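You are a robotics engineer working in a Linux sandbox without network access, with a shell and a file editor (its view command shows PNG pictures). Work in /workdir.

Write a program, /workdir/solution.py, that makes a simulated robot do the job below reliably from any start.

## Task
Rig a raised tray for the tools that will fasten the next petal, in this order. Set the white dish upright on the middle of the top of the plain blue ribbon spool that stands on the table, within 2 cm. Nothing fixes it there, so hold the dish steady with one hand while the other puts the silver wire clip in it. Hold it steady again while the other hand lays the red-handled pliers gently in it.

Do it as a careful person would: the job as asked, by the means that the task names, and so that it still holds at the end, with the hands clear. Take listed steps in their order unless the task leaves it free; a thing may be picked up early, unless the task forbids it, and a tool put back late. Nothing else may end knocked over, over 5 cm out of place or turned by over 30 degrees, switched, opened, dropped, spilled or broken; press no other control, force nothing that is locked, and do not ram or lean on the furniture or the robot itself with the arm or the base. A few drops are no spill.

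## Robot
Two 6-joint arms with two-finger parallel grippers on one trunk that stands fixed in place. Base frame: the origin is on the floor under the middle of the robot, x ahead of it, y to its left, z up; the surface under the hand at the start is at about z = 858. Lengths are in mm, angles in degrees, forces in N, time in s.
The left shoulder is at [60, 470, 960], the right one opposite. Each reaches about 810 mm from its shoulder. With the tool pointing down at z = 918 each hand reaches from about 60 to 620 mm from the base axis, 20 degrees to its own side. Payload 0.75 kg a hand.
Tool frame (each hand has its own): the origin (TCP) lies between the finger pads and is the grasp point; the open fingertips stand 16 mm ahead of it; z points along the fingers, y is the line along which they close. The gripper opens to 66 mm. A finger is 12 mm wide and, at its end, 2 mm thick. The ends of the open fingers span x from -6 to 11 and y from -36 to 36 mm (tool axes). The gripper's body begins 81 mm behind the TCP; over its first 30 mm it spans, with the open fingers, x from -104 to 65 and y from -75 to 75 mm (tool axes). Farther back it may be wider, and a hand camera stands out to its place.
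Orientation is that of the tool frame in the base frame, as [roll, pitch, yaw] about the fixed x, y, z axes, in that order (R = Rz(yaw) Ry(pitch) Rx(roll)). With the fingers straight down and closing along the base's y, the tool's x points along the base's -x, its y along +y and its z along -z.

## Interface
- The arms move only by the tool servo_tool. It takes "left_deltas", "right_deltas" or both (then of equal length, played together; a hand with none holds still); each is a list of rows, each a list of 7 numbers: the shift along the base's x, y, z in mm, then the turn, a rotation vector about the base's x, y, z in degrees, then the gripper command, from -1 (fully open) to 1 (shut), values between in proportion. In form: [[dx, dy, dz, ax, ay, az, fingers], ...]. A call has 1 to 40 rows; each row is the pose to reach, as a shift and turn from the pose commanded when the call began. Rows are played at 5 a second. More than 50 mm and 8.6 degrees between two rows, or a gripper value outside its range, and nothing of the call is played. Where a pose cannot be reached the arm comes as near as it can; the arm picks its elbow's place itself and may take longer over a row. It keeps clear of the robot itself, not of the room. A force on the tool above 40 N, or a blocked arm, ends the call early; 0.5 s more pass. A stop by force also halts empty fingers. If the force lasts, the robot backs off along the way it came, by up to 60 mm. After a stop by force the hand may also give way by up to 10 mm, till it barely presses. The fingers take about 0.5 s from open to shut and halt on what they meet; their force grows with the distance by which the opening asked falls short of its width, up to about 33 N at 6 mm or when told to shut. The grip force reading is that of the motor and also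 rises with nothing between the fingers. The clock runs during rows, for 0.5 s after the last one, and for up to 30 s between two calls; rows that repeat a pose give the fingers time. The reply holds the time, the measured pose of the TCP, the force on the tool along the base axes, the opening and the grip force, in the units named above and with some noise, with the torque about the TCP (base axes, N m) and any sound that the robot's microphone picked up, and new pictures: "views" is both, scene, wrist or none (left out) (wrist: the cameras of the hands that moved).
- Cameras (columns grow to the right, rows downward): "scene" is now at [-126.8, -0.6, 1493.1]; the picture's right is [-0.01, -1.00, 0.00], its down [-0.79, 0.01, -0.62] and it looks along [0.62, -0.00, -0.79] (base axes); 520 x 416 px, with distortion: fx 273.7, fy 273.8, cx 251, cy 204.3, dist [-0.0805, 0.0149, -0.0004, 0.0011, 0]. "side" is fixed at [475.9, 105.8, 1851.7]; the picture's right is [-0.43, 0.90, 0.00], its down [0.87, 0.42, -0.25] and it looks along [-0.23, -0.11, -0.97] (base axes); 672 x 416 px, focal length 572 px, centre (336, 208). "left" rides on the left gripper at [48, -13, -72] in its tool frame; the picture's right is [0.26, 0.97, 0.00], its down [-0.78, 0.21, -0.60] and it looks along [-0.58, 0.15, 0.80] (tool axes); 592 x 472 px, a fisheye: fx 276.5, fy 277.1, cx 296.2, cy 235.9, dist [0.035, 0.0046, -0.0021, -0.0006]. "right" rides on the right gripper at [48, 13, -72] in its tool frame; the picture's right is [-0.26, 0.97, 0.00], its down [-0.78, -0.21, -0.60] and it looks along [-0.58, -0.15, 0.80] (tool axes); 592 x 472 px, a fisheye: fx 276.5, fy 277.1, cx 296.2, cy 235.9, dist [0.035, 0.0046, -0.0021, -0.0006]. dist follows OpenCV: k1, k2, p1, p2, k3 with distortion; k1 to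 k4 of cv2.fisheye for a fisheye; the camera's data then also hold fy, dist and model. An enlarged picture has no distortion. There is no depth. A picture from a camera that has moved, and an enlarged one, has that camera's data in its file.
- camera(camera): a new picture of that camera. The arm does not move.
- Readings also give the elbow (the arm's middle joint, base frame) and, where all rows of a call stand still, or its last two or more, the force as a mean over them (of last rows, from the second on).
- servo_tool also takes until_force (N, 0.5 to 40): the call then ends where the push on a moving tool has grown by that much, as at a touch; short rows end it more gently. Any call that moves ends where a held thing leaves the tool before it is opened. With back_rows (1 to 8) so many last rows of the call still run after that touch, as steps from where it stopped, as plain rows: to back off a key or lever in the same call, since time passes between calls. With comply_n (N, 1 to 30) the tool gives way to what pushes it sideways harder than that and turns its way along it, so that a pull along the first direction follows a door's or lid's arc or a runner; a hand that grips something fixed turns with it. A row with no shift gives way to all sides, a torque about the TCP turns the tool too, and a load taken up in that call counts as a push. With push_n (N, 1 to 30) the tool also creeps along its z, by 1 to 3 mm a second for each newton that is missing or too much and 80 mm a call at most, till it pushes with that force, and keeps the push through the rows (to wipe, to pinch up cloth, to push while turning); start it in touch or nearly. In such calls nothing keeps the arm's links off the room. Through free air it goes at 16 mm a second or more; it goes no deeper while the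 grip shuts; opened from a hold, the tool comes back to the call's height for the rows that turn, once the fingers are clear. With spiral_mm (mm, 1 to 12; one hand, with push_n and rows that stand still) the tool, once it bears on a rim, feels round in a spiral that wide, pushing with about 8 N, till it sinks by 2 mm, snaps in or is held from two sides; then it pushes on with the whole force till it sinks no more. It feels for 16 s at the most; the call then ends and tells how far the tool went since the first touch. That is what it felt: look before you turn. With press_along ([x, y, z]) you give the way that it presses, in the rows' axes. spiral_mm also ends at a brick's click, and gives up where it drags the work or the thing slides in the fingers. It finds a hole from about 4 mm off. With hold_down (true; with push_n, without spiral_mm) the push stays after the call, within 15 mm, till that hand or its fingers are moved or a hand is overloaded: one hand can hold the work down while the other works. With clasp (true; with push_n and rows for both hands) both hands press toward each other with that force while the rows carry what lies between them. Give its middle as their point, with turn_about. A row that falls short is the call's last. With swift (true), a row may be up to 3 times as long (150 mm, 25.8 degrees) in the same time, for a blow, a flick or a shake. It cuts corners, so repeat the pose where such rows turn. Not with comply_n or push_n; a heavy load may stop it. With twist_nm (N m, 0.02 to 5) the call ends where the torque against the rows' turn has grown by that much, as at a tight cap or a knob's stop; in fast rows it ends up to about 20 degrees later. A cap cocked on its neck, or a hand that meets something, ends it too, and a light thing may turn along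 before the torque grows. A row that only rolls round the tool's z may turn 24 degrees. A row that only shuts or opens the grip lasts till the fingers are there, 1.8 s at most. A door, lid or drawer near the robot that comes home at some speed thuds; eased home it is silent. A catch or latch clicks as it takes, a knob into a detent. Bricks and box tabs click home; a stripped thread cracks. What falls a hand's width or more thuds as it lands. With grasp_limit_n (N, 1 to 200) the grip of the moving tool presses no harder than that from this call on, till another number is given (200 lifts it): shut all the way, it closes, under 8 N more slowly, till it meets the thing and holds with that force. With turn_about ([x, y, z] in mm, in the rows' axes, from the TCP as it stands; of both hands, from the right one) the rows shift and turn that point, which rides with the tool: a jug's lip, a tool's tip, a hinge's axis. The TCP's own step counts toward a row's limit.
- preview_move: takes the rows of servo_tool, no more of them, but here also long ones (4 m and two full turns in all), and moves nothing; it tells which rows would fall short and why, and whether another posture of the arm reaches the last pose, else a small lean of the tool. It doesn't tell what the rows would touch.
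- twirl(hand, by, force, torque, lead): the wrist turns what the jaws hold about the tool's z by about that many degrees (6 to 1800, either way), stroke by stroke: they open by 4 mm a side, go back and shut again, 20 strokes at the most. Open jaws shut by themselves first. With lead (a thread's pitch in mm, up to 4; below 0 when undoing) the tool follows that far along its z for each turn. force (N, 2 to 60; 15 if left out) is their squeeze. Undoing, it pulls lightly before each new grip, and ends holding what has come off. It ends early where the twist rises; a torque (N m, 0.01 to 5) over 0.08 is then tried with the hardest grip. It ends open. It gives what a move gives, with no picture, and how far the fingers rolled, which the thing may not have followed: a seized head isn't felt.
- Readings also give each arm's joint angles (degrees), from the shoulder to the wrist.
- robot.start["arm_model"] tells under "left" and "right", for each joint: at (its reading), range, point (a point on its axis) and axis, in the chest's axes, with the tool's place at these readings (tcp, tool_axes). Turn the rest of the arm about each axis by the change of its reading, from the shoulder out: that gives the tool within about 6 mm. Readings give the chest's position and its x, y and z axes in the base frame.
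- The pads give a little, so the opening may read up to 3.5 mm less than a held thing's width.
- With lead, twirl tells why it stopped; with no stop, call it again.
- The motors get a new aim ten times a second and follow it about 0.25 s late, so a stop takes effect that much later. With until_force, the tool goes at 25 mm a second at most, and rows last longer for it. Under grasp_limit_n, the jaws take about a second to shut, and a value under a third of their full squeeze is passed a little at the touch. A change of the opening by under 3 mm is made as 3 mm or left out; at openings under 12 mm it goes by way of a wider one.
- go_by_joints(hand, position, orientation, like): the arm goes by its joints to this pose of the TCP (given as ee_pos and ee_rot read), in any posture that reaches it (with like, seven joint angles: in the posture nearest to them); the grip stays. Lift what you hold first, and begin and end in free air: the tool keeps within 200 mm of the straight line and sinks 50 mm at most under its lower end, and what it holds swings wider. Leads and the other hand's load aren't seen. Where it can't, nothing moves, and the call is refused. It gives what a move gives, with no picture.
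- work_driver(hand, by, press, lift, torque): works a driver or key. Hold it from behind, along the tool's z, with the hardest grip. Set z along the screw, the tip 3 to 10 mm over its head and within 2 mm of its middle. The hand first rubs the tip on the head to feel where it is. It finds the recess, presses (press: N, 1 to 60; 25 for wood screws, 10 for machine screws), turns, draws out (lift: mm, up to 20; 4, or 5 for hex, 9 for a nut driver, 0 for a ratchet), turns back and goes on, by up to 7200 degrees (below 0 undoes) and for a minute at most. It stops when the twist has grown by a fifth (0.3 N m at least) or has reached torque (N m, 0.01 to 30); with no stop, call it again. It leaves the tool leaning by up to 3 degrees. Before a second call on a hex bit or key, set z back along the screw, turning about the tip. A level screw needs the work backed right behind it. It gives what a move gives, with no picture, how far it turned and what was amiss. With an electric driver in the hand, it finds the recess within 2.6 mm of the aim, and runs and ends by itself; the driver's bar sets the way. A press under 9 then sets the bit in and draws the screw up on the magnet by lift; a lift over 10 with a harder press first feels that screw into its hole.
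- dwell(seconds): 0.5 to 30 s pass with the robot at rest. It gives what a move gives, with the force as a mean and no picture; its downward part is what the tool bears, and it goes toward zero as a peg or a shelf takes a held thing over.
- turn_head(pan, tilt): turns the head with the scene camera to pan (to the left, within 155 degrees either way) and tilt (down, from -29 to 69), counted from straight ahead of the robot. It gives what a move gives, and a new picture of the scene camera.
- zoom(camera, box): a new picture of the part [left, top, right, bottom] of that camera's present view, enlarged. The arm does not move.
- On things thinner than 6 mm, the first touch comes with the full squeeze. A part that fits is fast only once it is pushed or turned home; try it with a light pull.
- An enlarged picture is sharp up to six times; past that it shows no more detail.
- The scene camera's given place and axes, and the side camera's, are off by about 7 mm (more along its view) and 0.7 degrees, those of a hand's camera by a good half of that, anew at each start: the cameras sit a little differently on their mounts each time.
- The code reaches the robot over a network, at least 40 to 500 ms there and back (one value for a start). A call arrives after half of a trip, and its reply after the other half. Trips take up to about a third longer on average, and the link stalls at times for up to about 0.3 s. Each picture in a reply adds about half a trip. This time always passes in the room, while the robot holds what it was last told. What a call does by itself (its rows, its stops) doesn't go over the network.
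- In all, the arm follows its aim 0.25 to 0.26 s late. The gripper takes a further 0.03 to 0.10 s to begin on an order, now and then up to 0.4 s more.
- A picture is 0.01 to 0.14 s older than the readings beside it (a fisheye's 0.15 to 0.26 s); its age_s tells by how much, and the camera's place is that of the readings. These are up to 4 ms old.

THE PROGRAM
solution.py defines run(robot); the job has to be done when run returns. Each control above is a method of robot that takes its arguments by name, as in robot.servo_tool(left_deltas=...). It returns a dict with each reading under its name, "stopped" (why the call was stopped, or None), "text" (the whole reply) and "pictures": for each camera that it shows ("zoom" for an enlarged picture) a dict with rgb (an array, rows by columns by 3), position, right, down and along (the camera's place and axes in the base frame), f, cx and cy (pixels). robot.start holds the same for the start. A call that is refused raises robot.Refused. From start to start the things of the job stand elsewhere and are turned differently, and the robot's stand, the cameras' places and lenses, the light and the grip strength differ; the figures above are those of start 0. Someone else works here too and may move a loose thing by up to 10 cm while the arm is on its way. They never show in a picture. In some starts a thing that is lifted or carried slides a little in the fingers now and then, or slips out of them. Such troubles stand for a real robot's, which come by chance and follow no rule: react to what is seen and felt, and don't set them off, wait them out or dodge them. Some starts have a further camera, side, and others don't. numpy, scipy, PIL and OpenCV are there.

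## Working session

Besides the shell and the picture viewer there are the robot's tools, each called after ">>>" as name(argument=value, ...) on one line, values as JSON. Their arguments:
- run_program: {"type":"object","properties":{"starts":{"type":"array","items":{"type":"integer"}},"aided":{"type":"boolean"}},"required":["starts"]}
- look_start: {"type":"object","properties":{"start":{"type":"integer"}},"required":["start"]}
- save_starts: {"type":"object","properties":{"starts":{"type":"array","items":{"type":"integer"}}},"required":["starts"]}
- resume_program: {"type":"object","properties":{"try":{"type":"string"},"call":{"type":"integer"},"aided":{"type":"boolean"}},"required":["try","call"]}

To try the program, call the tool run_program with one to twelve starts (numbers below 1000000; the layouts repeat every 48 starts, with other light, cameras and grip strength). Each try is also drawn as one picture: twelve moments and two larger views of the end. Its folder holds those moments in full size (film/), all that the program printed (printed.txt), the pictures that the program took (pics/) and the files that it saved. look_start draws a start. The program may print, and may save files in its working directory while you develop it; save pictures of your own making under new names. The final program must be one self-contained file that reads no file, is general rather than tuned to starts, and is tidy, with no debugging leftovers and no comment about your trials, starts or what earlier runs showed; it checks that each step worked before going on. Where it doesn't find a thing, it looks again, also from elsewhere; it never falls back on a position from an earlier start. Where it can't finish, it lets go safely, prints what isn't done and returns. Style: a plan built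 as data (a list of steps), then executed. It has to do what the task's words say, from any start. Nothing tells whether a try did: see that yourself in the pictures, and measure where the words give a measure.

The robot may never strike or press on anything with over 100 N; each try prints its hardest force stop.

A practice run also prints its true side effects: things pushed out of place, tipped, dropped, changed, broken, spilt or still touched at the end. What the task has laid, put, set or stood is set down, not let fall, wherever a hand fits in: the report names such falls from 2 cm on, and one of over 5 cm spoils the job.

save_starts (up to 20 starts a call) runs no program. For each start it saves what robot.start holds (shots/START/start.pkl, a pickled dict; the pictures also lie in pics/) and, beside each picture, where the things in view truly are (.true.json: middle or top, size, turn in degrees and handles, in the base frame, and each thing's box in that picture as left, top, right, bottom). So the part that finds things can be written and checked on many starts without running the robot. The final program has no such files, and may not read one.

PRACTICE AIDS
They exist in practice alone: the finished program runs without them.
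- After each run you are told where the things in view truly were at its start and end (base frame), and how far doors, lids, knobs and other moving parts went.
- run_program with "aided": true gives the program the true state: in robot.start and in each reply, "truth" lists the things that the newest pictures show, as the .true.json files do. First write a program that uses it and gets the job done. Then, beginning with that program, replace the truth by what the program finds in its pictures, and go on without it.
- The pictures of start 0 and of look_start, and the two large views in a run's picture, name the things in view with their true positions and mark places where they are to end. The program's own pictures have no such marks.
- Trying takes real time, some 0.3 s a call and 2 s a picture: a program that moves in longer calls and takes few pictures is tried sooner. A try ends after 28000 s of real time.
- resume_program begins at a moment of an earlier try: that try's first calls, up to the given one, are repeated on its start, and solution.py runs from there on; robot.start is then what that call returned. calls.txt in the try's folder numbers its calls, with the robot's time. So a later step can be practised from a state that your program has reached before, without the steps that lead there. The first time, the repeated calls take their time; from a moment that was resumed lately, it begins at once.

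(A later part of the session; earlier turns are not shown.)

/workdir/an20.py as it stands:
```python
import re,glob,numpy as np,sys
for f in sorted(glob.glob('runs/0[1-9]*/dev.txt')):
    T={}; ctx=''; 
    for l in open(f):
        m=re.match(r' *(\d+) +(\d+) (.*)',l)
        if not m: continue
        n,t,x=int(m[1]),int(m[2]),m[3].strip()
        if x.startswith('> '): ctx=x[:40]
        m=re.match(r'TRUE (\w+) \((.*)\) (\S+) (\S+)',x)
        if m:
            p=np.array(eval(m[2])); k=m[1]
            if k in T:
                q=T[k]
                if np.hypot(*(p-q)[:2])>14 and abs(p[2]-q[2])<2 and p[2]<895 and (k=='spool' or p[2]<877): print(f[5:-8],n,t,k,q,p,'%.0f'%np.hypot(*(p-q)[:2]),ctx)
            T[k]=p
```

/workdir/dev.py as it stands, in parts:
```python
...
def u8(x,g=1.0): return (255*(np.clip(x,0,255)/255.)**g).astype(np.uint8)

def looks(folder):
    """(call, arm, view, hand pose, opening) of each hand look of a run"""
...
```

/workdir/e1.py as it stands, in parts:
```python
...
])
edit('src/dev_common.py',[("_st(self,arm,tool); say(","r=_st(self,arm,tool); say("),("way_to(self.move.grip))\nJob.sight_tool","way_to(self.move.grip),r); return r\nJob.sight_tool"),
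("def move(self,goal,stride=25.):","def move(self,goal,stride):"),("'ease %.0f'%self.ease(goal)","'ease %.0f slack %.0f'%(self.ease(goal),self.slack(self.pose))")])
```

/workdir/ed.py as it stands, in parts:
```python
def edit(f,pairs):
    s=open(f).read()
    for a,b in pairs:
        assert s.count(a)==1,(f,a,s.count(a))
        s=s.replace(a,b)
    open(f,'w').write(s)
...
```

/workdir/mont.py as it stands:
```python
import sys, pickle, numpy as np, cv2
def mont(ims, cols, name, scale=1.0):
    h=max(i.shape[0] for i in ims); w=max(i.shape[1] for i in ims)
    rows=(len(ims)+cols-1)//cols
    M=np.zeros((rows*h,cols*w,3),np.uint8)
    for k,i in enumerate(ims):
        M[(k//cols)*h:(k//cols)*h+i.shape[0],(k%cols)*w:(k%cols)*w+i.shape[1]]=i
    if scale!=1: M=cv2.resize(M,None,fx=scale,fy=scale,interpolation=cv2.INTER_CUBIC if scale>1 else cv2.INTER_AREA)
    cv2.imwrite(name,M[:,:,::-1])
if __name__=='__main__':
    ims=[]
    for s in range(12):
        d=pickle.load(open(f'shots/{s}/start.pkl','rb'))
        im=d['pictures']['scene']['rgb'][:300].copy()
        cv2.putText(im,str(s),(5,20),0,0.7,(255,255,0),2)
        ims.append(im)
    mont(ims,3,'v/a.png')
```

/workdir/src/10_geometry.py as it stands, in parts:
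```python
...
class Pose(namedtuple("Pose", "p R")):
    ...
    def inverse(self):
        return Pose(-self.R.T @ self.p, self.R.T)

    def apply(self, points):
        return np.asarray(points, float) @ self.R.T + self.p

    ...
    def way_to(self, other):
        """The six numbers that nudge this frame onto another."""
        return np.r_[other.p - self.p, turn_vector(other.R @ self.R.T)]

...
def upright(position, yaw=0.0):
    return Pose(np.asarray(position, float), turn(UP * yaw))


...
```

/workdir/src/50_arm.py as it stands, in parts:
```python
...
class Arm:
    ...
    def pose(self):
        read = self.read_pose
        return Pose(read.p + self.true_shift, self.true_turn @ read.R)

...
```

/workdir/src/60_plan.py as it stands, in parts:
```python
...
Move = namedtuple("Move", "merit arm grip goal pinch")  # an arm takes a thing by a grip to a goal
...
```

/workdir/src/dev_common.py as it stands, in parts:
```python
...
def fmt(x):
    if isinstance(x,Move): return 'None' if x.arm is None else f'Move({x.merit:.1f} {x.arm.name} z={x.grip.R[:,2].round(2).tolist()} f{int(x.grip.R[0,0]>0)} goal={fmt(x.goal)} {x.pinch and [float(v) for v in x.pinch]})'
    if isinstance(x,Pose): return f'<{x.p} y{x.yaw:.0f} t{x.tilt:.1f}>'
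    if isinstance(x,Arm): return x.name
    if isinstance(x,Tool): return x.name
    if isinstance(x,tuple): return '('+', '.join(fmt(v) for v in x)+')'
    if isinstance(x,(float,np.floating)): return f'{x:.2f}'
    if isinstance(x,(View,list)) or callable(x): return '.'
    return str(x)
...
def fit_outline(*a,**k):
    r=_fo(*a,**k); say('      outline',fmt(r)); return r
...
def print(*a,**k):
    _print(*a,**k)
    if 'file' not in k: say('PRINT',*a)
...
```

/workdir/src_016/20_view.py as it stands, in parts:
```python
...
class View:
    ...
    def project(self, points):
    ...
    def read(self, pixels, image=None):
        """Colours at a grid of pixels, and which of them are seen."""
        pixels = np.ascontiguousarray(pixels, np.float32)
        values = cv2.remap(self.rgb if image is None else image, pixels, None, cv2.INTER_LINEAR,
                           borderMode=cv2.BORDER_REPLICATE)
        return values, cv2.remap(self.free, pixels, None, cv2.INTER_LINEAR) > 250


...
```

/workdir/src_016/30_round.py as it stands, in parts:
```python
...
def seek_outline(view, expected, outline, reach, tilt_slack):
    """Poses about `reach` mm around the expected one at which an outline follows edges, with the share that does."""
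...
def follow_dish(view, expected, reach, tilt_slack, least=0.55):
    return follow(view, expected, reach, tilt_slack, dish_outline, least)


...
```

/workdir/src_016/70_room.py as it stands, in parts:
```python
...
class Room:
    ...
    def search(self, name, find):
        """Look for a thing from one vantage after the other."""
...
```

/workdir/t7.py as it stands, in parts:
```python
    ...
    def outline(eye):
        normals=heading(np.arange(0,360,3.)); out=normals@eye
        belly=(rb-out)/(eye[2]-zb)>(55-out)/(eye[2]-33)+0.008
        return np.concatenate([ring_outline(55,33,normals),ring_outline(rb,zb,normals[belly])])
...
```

```bash
cd /workdir && python3 - <<'EOF'
from ed import *
edit('src/dev_common.py',[("    if isinstance(x,Move): return 'None'","    if isinstance(x,Move) and x.arm and x.grip is None: return f'Move({x.merit:.1f} {x.arm.name} {[float(v) for v in x.pinch]})'\n    if isinstance(x,Move): return 'None'")])
EOF
python3 rep.py 018 | grep -v "^  !" | cut -c1-330; python3 an20.py | grep 018; awk '$1>=36' runs/018_start8/dev.txt | grep -v "outline\|match" | cut -c1-200 | head -60
```

```text
018_start10 373 s [6: off 205.1 true 206] take_dish w2.3 [51: off 4.4 true 4] take_tool clip w9.4 w3.6 [101: off 5.8 true 6] take_tool pliers w11.4 w3.5 [150: off 6.4 true 7] 
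   152 PRINT Done: the dish stands on the spool with the clip and the pliers in it.
018_start11 424 s [6: off 186.3 true 186] take_dish follow_dish:None@21 
   21 PRINT Trouble: the dish is not where it was.
   follow_dish:None@27 [28: off 268.2 true 268] take_dish w2.5 [58: off 1.9 true 3] take_tool clip w8.7 w4.4 [110: off 3.3 true 5] take_tool pliers w11.6 w3.2 [161: off 1.4 true 3] 
   163 PRINT Done: the dish stands on the spool with the clip and the pliers in it.
018_start3 456 s [6: off 349.5 true 349] take_dish w4.1 follow_dish:None@41 [56: off 2.7 true 3] take_tool clip w9.6 w4.4 [117: off 6.3 true 7] take_tool pliers w11.1 w3.7 [171: off 7.1 true 7] 
   173 PRINT Done: the dish stands on the spool with the clip and the pliers in it.
018_start45 622 s [6: off 168.9 true 169] take_dish follow_dish:None@21 
   21 PRINT Trouble: the dish is not where it was.
   follow_dish:None@27 [28: off 116.6 true 115] take_dish w3.5 [58: off 3.5 true 4] take_tool clip w9.4 w3.8 follow_dish:None@98 [116: off 2.2 true 3] take_tool pliers w15.7 put_down left 
   134 STOPPED stopped in row 14 (left hand): the held thing left the tool; the commanded pose is now the measured on
   
   134 PRINT Trouble: the left arm was stopped in row 14 (left hand): the held thing left the tool; the commanded pos
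   [141: off 2.0 true 3] take_tool pliers w15.7 put_down left [171: off 2.2 true 3] take_tool pliers w11.9 w4.2 follow_dish:None@212 [233: off 1.9 true 3] 
   235 PRINT Done: the dish stands on the spool with the clip and the pliers in it.
018_start6 816 s [6: off 203.1 true 201] take_dish w2.4 [50: off 4.5 true 5] take_tool clip w9.7 w3.7 [115: off 8.6 true 9] take_tool pliers w15.5 put_down left [146: off 8.5 true 9] take_tool pliers w11.7 w3.7 
   178 PRINT Trouble: the right arm finds no clear way.
   put_down right 
   178 PRINT While letting go: the right arm finds no clear way.
   put_down right 
   181 PRINT While letting go: the right arm finds no clear way.
   [191: off 12.4 true 13] 
   223 PRINT Trouble: there is no sign of the pliers.
   put_down right [238: off 12.4 true 13] take_tool pliers 
   248 PRINT Trouble: something has moved the pliers.
   [255: off 12.4 true 13] take_tool pliers w12.8 w3.7 follow_dish:None@287 [307: off 17.8 true 18] centre_dish
018_start7 463 s [6: off 192.6 true 192] take_dish w2.6 [51: off 3.4 true 4] take_tool clip w9.9 w3.3 [103: off 6.2 true 8] take_tool pliers w0.0 
   119 PRINT Trouble: the left hand missed the pliers.
   [126: off 6.2 true 8] take_tool pliers w12.1 w2.6 [174: off 3.8 true 5] 
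   176 PRINT Done: the dish stands on the spool with the clip and the pliers in it.
018_start8 113 s [6: off 269.4 true 268] take_dish follow_dish:None@21 
   21 PRINT Trouble: the dish is not where it was.
   follow_dish:None@27 [27: off 202.1 true 200] take_dish w3.0 [57: off 12.7 true 12] centre_dish
018_start9 362 s [6: off 240.9 true 240] take_dish w3.0 [50: off 2.3 true 4] take_tool clip w8.9 w3.0 [99: off 2.5 true 4] take_tool pliers w15.4 w3.5 [152: off 2.0 true 1] 
   154 PRINT Done: the dish stands on the spool with the clip and the pliers in it.
018_start11 20 54 dish [ 309. -192.  875.] [ 304. -274.  875.] 82 > pinch_dish right (288.00, False, 0.00)
018_start45 20 51 dish [ 402. -280.  875.] [ 362. -192.  875.] 97 > pinch_dish right (264.00, False, 0.00)
018_start6 247 671 pliers [309. 136. 864.] [283.  87. 864.] 55 > take_tool pliers
018_start7 113 308 pliers [456. 260. 864.] [450. 334. 864.] 74 > take_tool pliers
018_start8 20 48 dish [ 309. -199.  875.] [ 294. -114.  875.] 86 > pinch_dish right (276.00, False, 0.00)
 36    75       TRUE dish (296.0, -115.0, 900.0) 96.0 2
 36    75     move right by 26/0 to [ 318.8 -153.3  914.3] err [0.9 0.2 0.9] 0.3 ease 63 slack 225 w 3.0
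 37    75     look right <[ 319.7 -153.1  915.2] y-162 t155.9> w 3.0
 37    75     follow_dish = <[ 301.7 -101.4  880.3] y0 t1.6> 
 37    75     inhand [288.0, 0.0, 0.0] centre [-2.9  0.7 -4.7] tilt [ 0.9 -0.9]
 37    75 > set_dish
 38    78       TRUE dish (335.0, -58.0, 897.0) 87.0 3
 38    78     move right by 64/8 to [350.7 -97.5 915.1] err [ 0.7  0.2 -1.2] 0.4 ease 61 slack 176 w 3.0
 39    81       TRUE dish (338.0, -57.0, 972.0) 87.0 3
 39    81     move right by 75/0 to [350.7 -97.5 988.7] err [2.7 0.8 0.1] 0.3 ease 84 slack 147 w 3.0
 40    84       TRUE dish (408.0, 45.0, 971.0) 71.0 3
 40    84     move right by 116/15 to [408.2   5.5 987.1] err [ 0.5 -1.   0.8] 0.9 ease 36 slack 59 w 3.0
 41    85       TRUE dish (407.0, 45.0, 960.0) 71.0 2
 41    85     move right by 6/1 to [408.2   5.5 982.1] err [-0.3 -0.8 -5.5] 0.5 ease 37 slack 64 w 3.0
 42    85     look right <[408.    4.7 976.6] y174 t155.3> w 3.0
 42    85     follow_dish = <[412.7  65.5 938.4] y-24 t2.0> 
 42    85     inhand [288.0, 0.0, 0.0] centre [-9.2 -0.3 -8.8] tilt [ 3.1 -1.7]
 42    85     follow_spool_under = <[412.4  59.8 859.5] y0 t0.5> 
 42    85     correct right seen-true [ 0.2 -0.7  1.5] tilt 0.0 now [ 6.3  7.9 -1.2] [-1.6  1.  -0.1]
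 43    88       TRUE dish (408.0, 40.0, 962.0) 71.0 3
 43    88     move right by 7/2 to [408.8  -1.  975. ] err [0.1 0.7 1.3] 0.4 ease 41 slack 68 w 3.0
 44    88     look right <[409.   -0.3 976.3] y174 t153.8> w 3.0
 44    88     follow_dish = <[413.   62.5 939.3] y-24 t0.3> 
 44    88     inhand [288.0, 0.0, 0.0] centre [-10.3  -0.1  -9.2] tilt [ 3.2 -1.8]
 44    88     follow_spool_under = <[412.8  60.5 858.1] y-0 t0.5> 
 44    88     correct right seen-true [ 0.6 -0.1  0.1] tilt 0.0 now [ 5.7  8.  -1.3] [-1.6  1.  -0.1]
 45    91       TRUE dish (408.0, 38.0, 956.0) 72.0 3
 45    91     move right by 6/0 to [408.5  -2.1 970.3] err [-0.  -0.5 -0.1] 0.2 ease 42 slack 71 w 3.0
 46    93       TRUE dish (408.0, 38.0, 945.0) 72.0 3
 47    95       TRUE dish (408.0, 38.0, 944.0) 72.0 3
 48    98     feel right lim 22.0 drift [1.2 0. ] 0.0/4 11.6/6 14.1/8 14.5/8
 48    98     -> True
 48    98 > release_dish
 49    98       TRUE dish (408.0, 37.0, 944.0) 72.0 3
 50   102       TRUE dish (408.0, 38.0, 943.0) 71.0 0
 51   105     move right by 45/0 to [ 409.7  -13.9 1002. ] err [ 4.1  2.  -1.1] 0.2 ease 41 slack 65 w 30.8
 51   105 > survey
 52   112     move right by 451/28 to [ 270. -430. 1088.] err [-3.2 -0.4  1.2] 1.9 ease 52 slack 221 w 30.8
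 57   113     follow_dish = <[408.6  47.9 926.2] y-0 t0.6> 
 57   113     follow_spool_under = <[411.1  60.4 859.2] y-0 t0.5> 
 57   113   spool <[412.   60.3 858. ] y0 t0.0> dish <[408.8  47.9 926. ] y0 t0.0> off 12.7 head [-7.4 -0.8  8.8]
 57   113 > centre_dish
 57   113 Traceback (most recent call last):
  File "solution.py", line 1850, in run
    try: _run(robot)
         ~~~~^^^^^^^
  File "solution.py", line 1737, in run
    step(job)
    ~~~~^^^^^
  File "solution.py", line 1805, in g
    t=time.time(); r=f(*a,**k)
                     ~^^^^^^^^
  File "solution.py", line 1517, in centre_dish
    move = plan_slide(self.arms, room.dish, self.contents)
  File "solution.py", line 1806, in g
    if not enter or r is not None: say('   ',name,*([fmt(x) for x in a[1:]] if args else []),'=',fmt(r),'(%.1fs)'%(time.time()-t) if time.time()-t>2 else '')
                                                                                                 ~~~^^^
  File "solution.py", line 1755, in fmt
    if isinstance(x,Move): return 'None' if x.arm is None else f'Move({x.merit:.1f} {x.arm.name} z={x.grip.R[:,2].round(2).tolist()} f{int(x.grip.R[0,0]>0)} goal={fmt(x.goal)} {x.pinch and [float(v) f
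                                                                                                    ^^^^^^^^
```

```bash
cd /workdir && cat > an21.py <<'EOF'
from dev import *
def draw(v,pose,outline,col,im):
    e=outline(pose.inverse().apply(v.pose.p))
    for p in v.project(pose.apply(e[:,0])): cv2.circle(im,(int(p[0]*2+0.5),int(p[1]*2+0.5)),1,col,-1)
def share_at(view,pose):
    return fit_outline(view,pose,dish_outline,0.3,(1.0,))
L={l[0]:l for l in looks(sys.argv[1])}
a,*rest=map(int,sys.argv[2:])
import re
txt=open(sys.argv[1]+'/dev.txt').read()
def logged(n):
    m=re.search(r'\n *%d +\d+ +follow_dish = <\[(.*?)\] y(\S+)'%n,txt); return upright(np.array(m[1].split(),float),float(m[2]))
n,arm,v,hp,w=L[a]; d0=follow_dish(v,logged(a),3,3); inhand=hp.inverse()@d0
ims=[]
for k in [a]+rest:
    n,arm,v,hp,w=L[k]; exp=hp@inhand
    im=cv2.resize(u8(v.rgb,1.8),None,fx=2,fy=2)
    fits=seek_outline(v,exp,dish_outline,7.,5.)
    print(k,'near',[(exp.way_to(p).round(1).tolist(),round(s,2)) for p,s in [fit_outline(v,exp,dish_outline,1.,(1.5,1.0))]],'\n  seek',[(exp.way_to(p).round(1).tolist(),round(s,2)) for p,s in fits])
    draw(v,exp,dish_outline,(255,0,0),im); draw(v,max(fits,key=lambda f:f[1])[0],dish_outline,(0,0,255),im)
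    ims.append(im[:700,200:])
mont(ims,2,'v/a.png',0.8)
EOF
python3 an21.py runs/018_start8 37 42 44
```

```text
37 near [([-0.0, 0.2, -0.1, 0.1, -0.0, 0.0], 0.77)] 
  seek [([-0.0, 0.2, -0.1, 0.1, 0.0, 0.0], 0.79)]
42 near [([-0.3, 0.2, -1.2, -0.1, -0.1, -0.0], 0.66)] 
  seek [([0.8, 6.0, -4.1, -0.9, -2.1, 0.0], 0.59), ([-0.3, 0.8, -1.6, -0.1, -0.3, 0.0], 0.68)]
44 near [([-0.0, 0.6, -1.0, -0.3, -0.3, -0.0], 0.61)] 
  seek [([0.5, 3.3, -2.1, -1.4, -1.1, -0.0], 0.55), ([1.1, 7.2, -4.3, -1.1, -2.3, -0.0], 0.58)]
```

View /workdir/v/a.png

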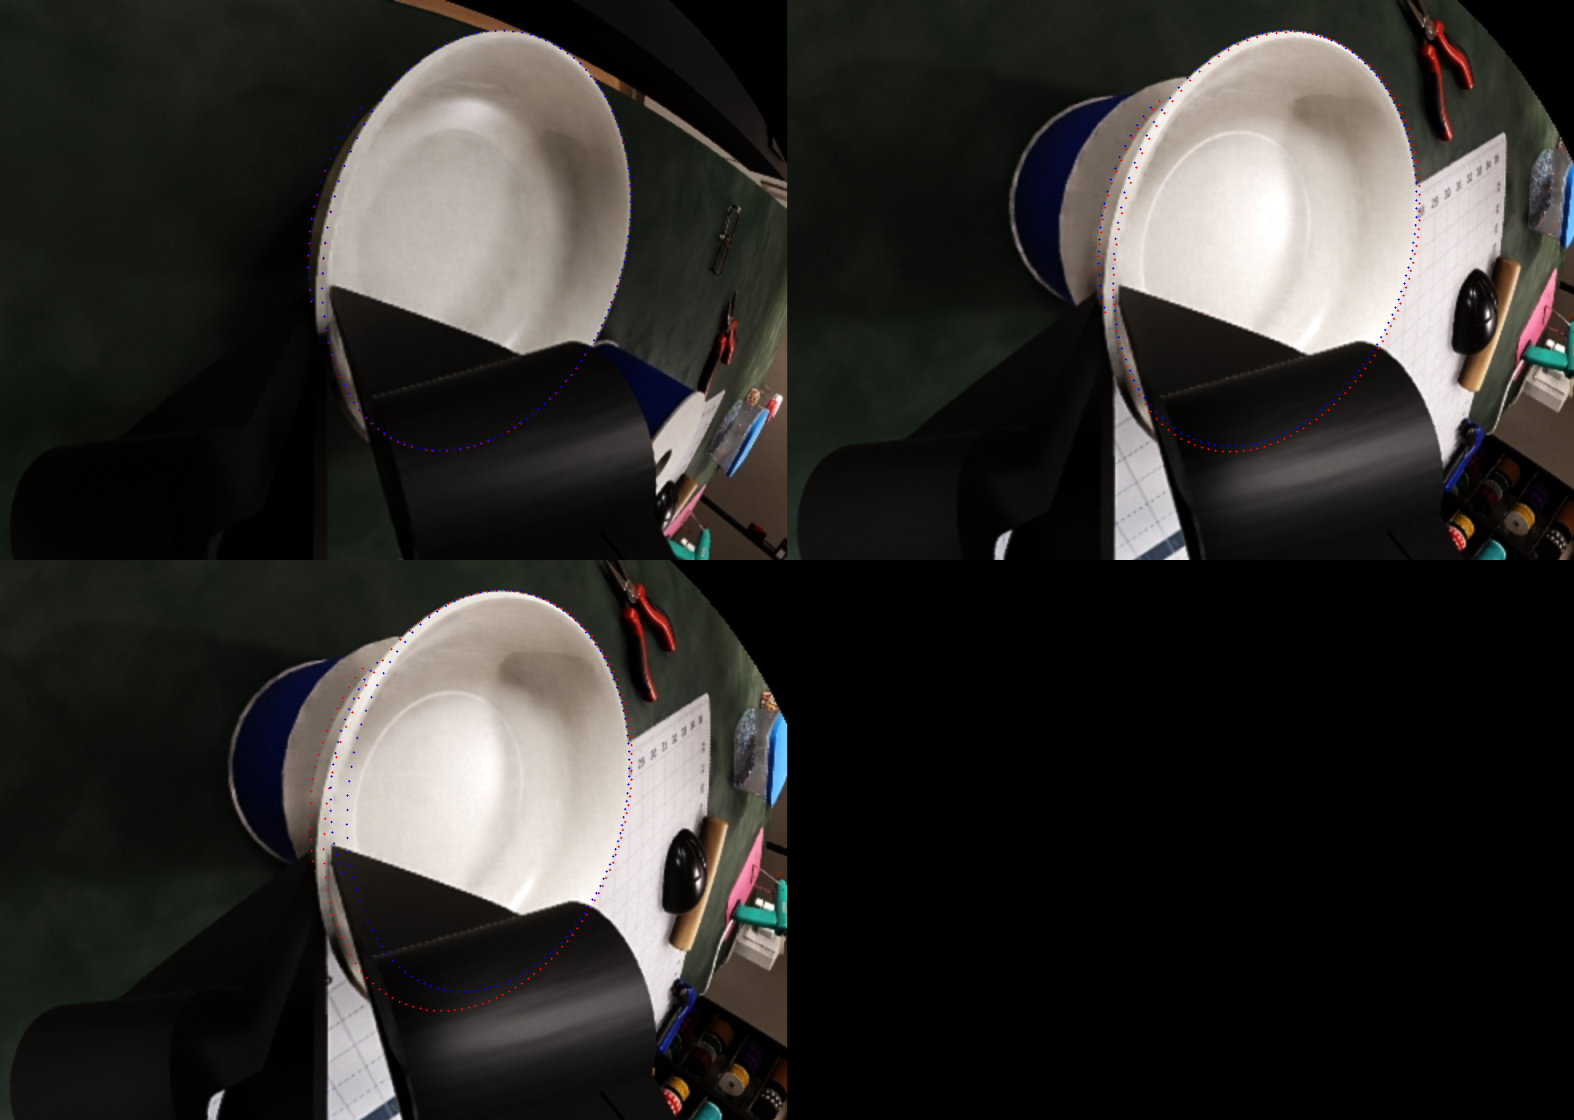

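```bash
cd /workdir && awk '$1>=146 && $1<=192' runs/018_start6/dev.txt | grep -v "outline\|match\|TRUE [sc]" | cut -c1-200 | grep -v "look \|find_"
```

```text
146   381     follow_dish = <[ 455.7 -105.1  925.9] y-0 t1.7> 
146   381     follow_spool_under = <[457.7 -96.6 856.3] y-0 t1.6> 
146   381   spool <[455.2 -96.6 858. ] y0 t0.0> dish <[ 455.6 -105.1  926. ] y0 t0.0> off 8.5 head [ 10.1  -1.7 -11. ]
146   381 > choose_way pliers
146   381     fit_pliers = (<[336.1 170.  864.5] y80 t0.0>, 0.92) 
146   381     direct = Move(-2.5 right z=[0.4, -0.25, -0.88] f1 goal=<[ 452.4 -102.8  948.5] y144 t17.5> [72.0, 0.0, 35.0]) 
146   381 > gauge_at_dish
148   392     move right by 353/68 to [ 457.8 -138.5 1027.8] err [ 1.8 -0.6  3. ] 2.0 ease 54 slack 78 w 65.6
149   392     follow_dish = <[ 453.2 -100.5  924.6] y0 t4.1> 
149   392     correct right seen-true [-2.4  4.6 -1.5] tilt 4.1 now [12.2 11.3  1.3] [-2.8 -3.7  3.6]
149   392 > take_tool pliers
152   412     move right by 319/68 to [306.7 132.7 966.8] err [-1.3 -2.  -1.1] 2.7 ease 13 slack 24 w 65.6
153   414     move right by 28/3 to [306.7 132.7 937.4] err [-0.8  0.6 -4.9] 0.4 ease 19 slack 38 w 65.6
154   414     fit_pliers = (<[336.2 172.1 874.5] y80 t0.0>, 0.96) 
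154   414     sight <[336.2 172.1 864.5] y80 t0.0> shift [12.2 11.3 -8.6] miss [  1.6  -0.7 -50.1  -0.4  -0.1   0.4] True
156   418     move right by 21/1 to [306.9 134.8 902.4] err [ 1.  -2.5  6.2] 0.5 ease 22 slack 43 w 33.7
157   418     fit_pliers = (<[336.  172.4 862.6] y79 t0.0>, 0.96) 
157   418     sight <[336.  172.4 864.5] y79 t0.0> shift [12.2 11.3 -6.8] miss [  2.6   1.9 -38.1   0.4   0.2  -0.1] True
158   423     move right by 27/0 to [306.5 135.2 883.4] err [ 1.3 -0.4  0.1] 0.4 ease 25 slack 47 w 33.7
161   430     feel right lim 28.0 drift [-0.6  0. ] 0.0/6 9.0/5 16.5/11 16.5/10
161   430     -> True
162   430     fit_pliers = (<[334.9 173.6 869. ] y79 t0.0>, 0.96) 
162   430     sight <[334.9 173.6 864.5] y79 t0.0> shift [12.2 11.3 -5.8] miss [ 1.3  2.1  4.5  0.5  0.4 -0.1] True
163   434       TRUE pliers (309.0, 137.0, 864.0) 68.0 0
163   434     shut right 11.7 moved [ 2.7 -0.7 -0.6] force [1.8, 0.3, 8.0]
164   436       TRUE pliers (307.0, 138.0, 884.0) 68.0 1
164   436     move right by 32/0 to [309.8 134.1 899.3] err [ -2.1   1.1 -11.5] 1.2 ease 24 slack 43 w 11.7
165   436     fit_pliers = (<[339.6 171.9 876.8] y78 t7.8>, 0.95) 
165   436 > hold_dish
166   442       TRUE pliers (290.0, -100.0, 893.0) 68.0 1
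166   442     move right by 240/0 to [ 291.8 -104.3  887.8] err [-1.1  1.2  8.6] 1.4 ease 12 slack 262 w 11.7
166   442 > pinch_dish left (72.00, False, 35.00)
167   444       TRUE pliers (290.0, -101.0, 893.0) 68.0 1
168   453       TRUE pliers (289.0, -102.0, 893.0) 68.0 2
169   457       TRUE pliers (290.0, -102.0, 893.0) 68.0 2
169   457     move left by 501/170 to [ 444.9  -33.6 1011.6] err [1.8 0.6 1. ] 2.4 ease 29 slack 43 w 30.4
170   457     follow_dish = <[ 456.4 -103.6  924. ] y-0 t1.1> 
170   457     correct left seen-true [ 0.8  1.5 -2. ] tilt 1.1 now [13.4  9.7  0.6] [-1.5  1.3  0.9]
171   460       TRUE pliers (290.0, -102.0, 894.0) 68.0 2
171   460     move left by 35/3 to [449.9 -38.5 981.2] err [-1.2  1.6 -3.6] 0.7 ease 36 slack 62 w 30.4
172   460     follow_dish = <[ 455.1 -107.1  925.6] y-0 t1.2> 
172   460     correct left seen-true [-0.6 -2.  -0.4] tilt 1.2 now [14.  12.8 -0.6] [-2.7  1.4  0.9]
173   463     move left by 11/1 to [454.5 -42.9 973.5] err [0.3 0.2 3. ] 0.6 ease 30 slack 53 w 30.4
174   464     move left by 3/1 to [454.5 -42.9 973.5] err [-1.7 -1.4  1.8] 0.5 ease 30 slack 52 w 30.4
175   465     move left by 3/0 to [454.5 -42.9 973.5] err [-0.9 -0.9  0.2] 0.2 ease 30 slack 52 w 30.4
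176   468       TRUE pliers (290.0, -102.0, 895.0) 68.0 2
176   468     move left by 24/0 to [465.5 -53.6 955. ] err [-1.1  1.7 -1.4] 0.2 ease 23 slack 45 w 30.4
178   472       TRUE dish (441.0, -118.0, 945.0) 99.0 1
178   472     shut left 3.7 moved [ 1.5 -0.3  2.5] force [-0.9, 1.7, 0.2]
178   472 > lay_tool pliers
178   472 PRINT Trouble: the right arm finds no clear way.
178   472 > let_go_safely
178   472 > put_down right <[309.8 134.1 867.3] y48 t151.3>
178   472 PRINT While letting go: the right arm finds no clear way.
179   474       TRUE dish (441.0, -118.0, 946.0) 99.0 1
180   477       TRUE dish (440.0, -119.0, 944.0) 99.0 1
181   481       TRUE pliers (290.0, -102.0, 896.0) 68.0 2
181   481     move left by 44/0 to [454.1 -42.5 998.2] err [ 1.  -2.1 -9.7] 0.8 ease 24 slack 43 w 20.9
181   481 > put_down right <[309.8 134.1 867.3] y48 t151.3>
181   481 PRINT While letting go: the right arm finds no clear way.
181   481 > survey
182   490       TRUE pliers (286.0, -218.0, 940.0) 4.0 30
183   499       TRUE pliers (252.0, -401.0, 1039.0) -127.0 29
184   504       TRUE pliers (248.0, -440.0, 1065.0) -158.0 22
184   504     move right by 373/134 to [ 270. -430. 1088.] err [ 3.2  2.2 -5.7] 2.7 ease 45 slack 216 w 11.7
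185   513       TRUE pliers (249.0, -440.0, 1066.0) -158.0 22
186   518       TRUE pliers (249.0, -441.0, 1066.0) -158.0 22
186   518     move left by 517/169 to [ 270.  430. 1088.] err [ 0.  -0.7  9.7] 3.4 ease 51 slack 207 w 20.9
187   519       TRUE pliers (249.0, -441.0, 1066.0) -159.0 22
191   519     follow_dish = <[ 455.3 -109.3  925.9] y-0 t1.7> 
191   519     follow_spool_under = <[457.2 -96.8 857.5] y-0 t1.7> 
191   519   spool <[455.7 -96.9 858. ] y0 t0.0> dish <[ 455.3 -109.3  926. ] y0 t0.0> off 12.4 head [ 10.1  -1.7 -11. ]
192   519     shows_pliers_in = False 
192   519     shows_clip_in = True 
```

```bash
cd /workdir && awk '($1>=72 && $1<=108) || ($1>=276 && $1<=302)' runs/018_start6/dev.txt | grep -v "outline\|match\|TRUE [scp]" | cut -c1-200 | grep -v "look \|find_"
```

```text
 72   178     feel right lim 28.0 drift [0.8 0.3] 0.0/5 9.9/5 12.5/7 12.5/7
 72   178     -> True
 73   178     sight <[354.   32.  863.5] y48 t0.0> shift [18.8 10.  -1. ] miss [ 0.4 -0.7  0.  -0.1  0.3  0. ] True
 75   183     feel right lim 12.0 drift [0. 0.] 0.0/8 0.0/7
 75   183     -> True
 76   186     shut right 9.7 moved [-0.1 -0.1  0. ] force [-4.9, -7.4, 1.9]
 77   188     move right by 32/0 to [347.2  27.  904.2] err [ 0.8  0.9 -2.1] 0.7 ease 24 slack 126 w 9.5
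 78   188 > hold_dish
 79   192     move right by 160/0 to [ 321.1 -129.9  902.1] err [-0.4  0.8  2.8] 1.0 ease 9 slack 272 w 9.5
 79   192 > pinch_dish left (72.00, False, 35.00)
 82   207     move left by 501/170 to [ 444.5  -29.4 1011.6] err [ 1.  -0.5  1.2] 2.0 ease 38 slack 57 w 29.9
 83   207     follow_dish = <[ 459.5 -104.4  927. ] y-0 t1.1> 
 83   207     correct left seen-true [ 4.3 -3.4  1. ] tilt 1.1 now [13.4  9.3  3.1] [-0.7  1.4  0.9]
 84   210     move left by 34/3 to [449.5 -34.3 981.2] err [-0.2  1.5  0. ] 0.4 ease 41 slack 68 w 29.9
 85   210     follow_dish = <[ 454.2 -102.7  926.7] y0 t1.9> 
 85   210     correct left seen-true [-1.  -1.7  0.7] tilt 1.9 now [14.4 12.8  0.1] [-2.6  1.5  0.9]
 86   213     move left by 11/2 to [454.1 -38.8 973.5] err [0.4 1.1 0.1] 0.3 ease 33 slack 58 w 29.9
 87   216     move left by 24/0 to [465.1 -49.5 955. ] err [-0.4 -0.3 -0.2] 0.3 ease 26 slack 48 w 29.9
 89   220       TRUE dish (440.0, -114.0, 944.0) 97.0 1
 89   220     shut left 3.7 moved [-0.1 -0.2  0.7] force [-8.0, 12.8, 0.1]
 89   220 > lay_tool clip
 90   227       TRUE dish (440.0, -115.0, 945.0) 97.0 1
 90   227     move right by 29/63 to [ 347.8 -126.   916.2] err [-1.5 -1.2 -2.8] 1.4 ease 17 slack 246 w 9.5
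 91   231     move right by 133/1 to [ 347.8 -126.  1046.5] err [3.8 2.2 2. ] 0.4 ease 67 slack 177 w 9.5
 92   239       TRUE dish (441.0, -115.0, 945.0) 97.0 1
 94   256       TRUE dish (441.0, -115.0, 944.0) 97.0 1
 94   256     move right by 106/107 to [ 456.  -108.9 1037.9] err [ 1.5 -0.3 -0.6] 2.8 ease 52 slack 76 w 9.5
 95   258     move right by 41/3 to [ 456.  -108.9  995.9] err [-1.1  0.4 -0.5] 0.3 ease 65 slack 103 w 9.5
 96   258     follow_dish = <[ 457.  -104.6  927.7] y0 t2.7> 
 96   258     correct right seen-true [ 1.7 -3.6  1.6] tilt 0.0 now [17.1 13.6 -1.1] [-1.4  0.1  3.7]
 97   261     move right by 17/0 to [ 456.  -108.9  977.9] err [-2.1  0.  -1.1] 0.3 ease 70 slack 112 w 9.5
 98   263     move right by 16/0 to [ 456.  -108.9  961.4] err [ 0.  -0.4  1.5] 0.2 ease 74 slack 116 w 9.5
101   270       TRUE dish (441.0, -114.0, 944.0) 97.0 1
101   270     feel right lim 30.0 drift [1.  0.6] 0.0/6 11.7/6 13.5/5 13.7/4
101   270     -> True
102   271       TRUE dish (441.0, -115.0, 944.0) 97.0 1
103   273       TRUE dish (440.0, -115.0, 944.0) 97.0 1
104   277     move right by 40/1 to [ 456.  -108.9  988.9] err [ 1.  -0.9 -1.5] 0.6 ease 67 slack 104 w 18.5
105   283       TRUE dish (441.0, -115.0, 944.0) 97.0 1
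105   283     move right by 384/87 to [ 270. -430. 1088.] err [-0.7  1.5 -1.8] 2.3 ease 49 slack 223 w 18.5
105   283 > release_dish
107   288       TRUE dish (440.0, -115.0, 944.0) 97.0 1
108   291     move left by 45/0 to [453.6 -38.3 998.2] err [ 0.8 -1.5 -7.1] 0.8 ease 27 slack 48 w 30.8
108   291 > survey
276   744     follow_dish = <[ 455.6 -108.4  925.7] y-0 t1.6> 
276   744     correct left seen-true [ 0.3  1.  -0.3] tilt 1.6 now [13.8  9.4  1.7] [-1.2  1.5  0.9]
277   747     move left by 34/4 to [449.6 -42.7 981.2] err [-0.3  1.3 -5.7] 0.8 ease 35 slack 61 w 29.9
278   747     follow_dish = <[ 454.9 -111.3  926.2] y0 t1.5> 
278   747     correct left seen-true [-0.4 -2.   0.2] tilt 1.5 now [14.2 12.7 -0.4] [-2.6  1.5  0.9]
279   750     move left by 10/1 to [454.2 -47.1 973.5] err [-0.8  0.2  5.6] 0.8 ease 28 slack 51 w 29.9
280   751     move left by 6/1 to [454.2 -47.1 973.5] err [-1.1 -0.2 -0.2] 0.2 ease 28 slack 50 w 29.9
281   754     move left by 24/0 to [465.2 -57.8 955. ] err [-1.5  0.8 -1.5] 0.4 ease 21 slack 41 w 29.9
283   758       TRUE dish (440.0, -123.0, 945.0) 101.0 1
283   758     shut left 3.7 moved [ 0.3 -0.5  1.4] force [-4.2, 7.2, -0.4]
283   758 > lay_tool pliers
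284   760     move right by 38/5 to [ 320.6 -125.   918.1] err [-0.3 -0.4 -2.1] 0.7 ease 55 slack 230 w 12.4
285   763     move right by 75/1 to [ 320.6 -125.   991.1] err [1.7 0.5 2. ] 0.3 ease 77 slack 200 w 12.4
286   767       TRUE dish (440.0, -124.0, 945.0) 101.0 1
286   767     move right by 152/22 to [ 468.3 -150.3 1027.8] err [ 0.9  0.5 -2. ] 1.0 ease 40 slack 66 w 11.9
287   767     fit_pliers = (<[ 455.  -108.   983.6] y140 t38.7>, 0.96) 
287   767     follow_dish = None 
288   770     move right by 7/1 to [ 465.4 -148.8 1019.5] err [ 1.5  0.8 -2. ] 0.3 ease 44 slack 71 w 11.9
289   772     move right by 10/0 to [ 465.4 -148.8 1008. ] err [-1.7 -0.2  0.7] 0.2 ease 48 slack 80 w 12.1
291   776       TRUE dish (440.0, -124.0, 944.0) 101.0 1
292   779       TRUE dish (440.0, -124.0, 944.0) 101.0 0
293   781     feel right lim 30.0 drift [-1.4  1.1] 0.0/3 10.1/3 20.6/5 25.8/7 26.1/3
293   781     -> True
296   788       TRUE dish (440.0, -124.0, 944.0) 101.0 1
296   788     move right by 47/2 to [ 465.4 -148.8 1030.5] err [0.8 1.  5.3] 0.7 ease 41 slack 66 w 24.3
297   794     move right by 348/67 to [ 270. -430. 1088.] err [-0.9 -1.5 -0.1] 1.8 ease 39 slack 208 w 24.3
297   794 > release_dish
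298   795       TRUE dish (440.0, -123.0, 945.0) 101.0 0
299   798       TRUE dish (440.0, -125.0, 943.0) 101.0 1
300   802     move left by 43/0 to [453.8 -46.7 998.2] err [ 1.5 -3.7 -6.9] 0.5 ease 22 slack 39 w 30.6
300   802 > survey
302   815     move left by 524/169 to [ 270.  430. 1088.] err [-1.9  0.2  6.4] 3.4 ease 51 slack 212 w 30.6
```

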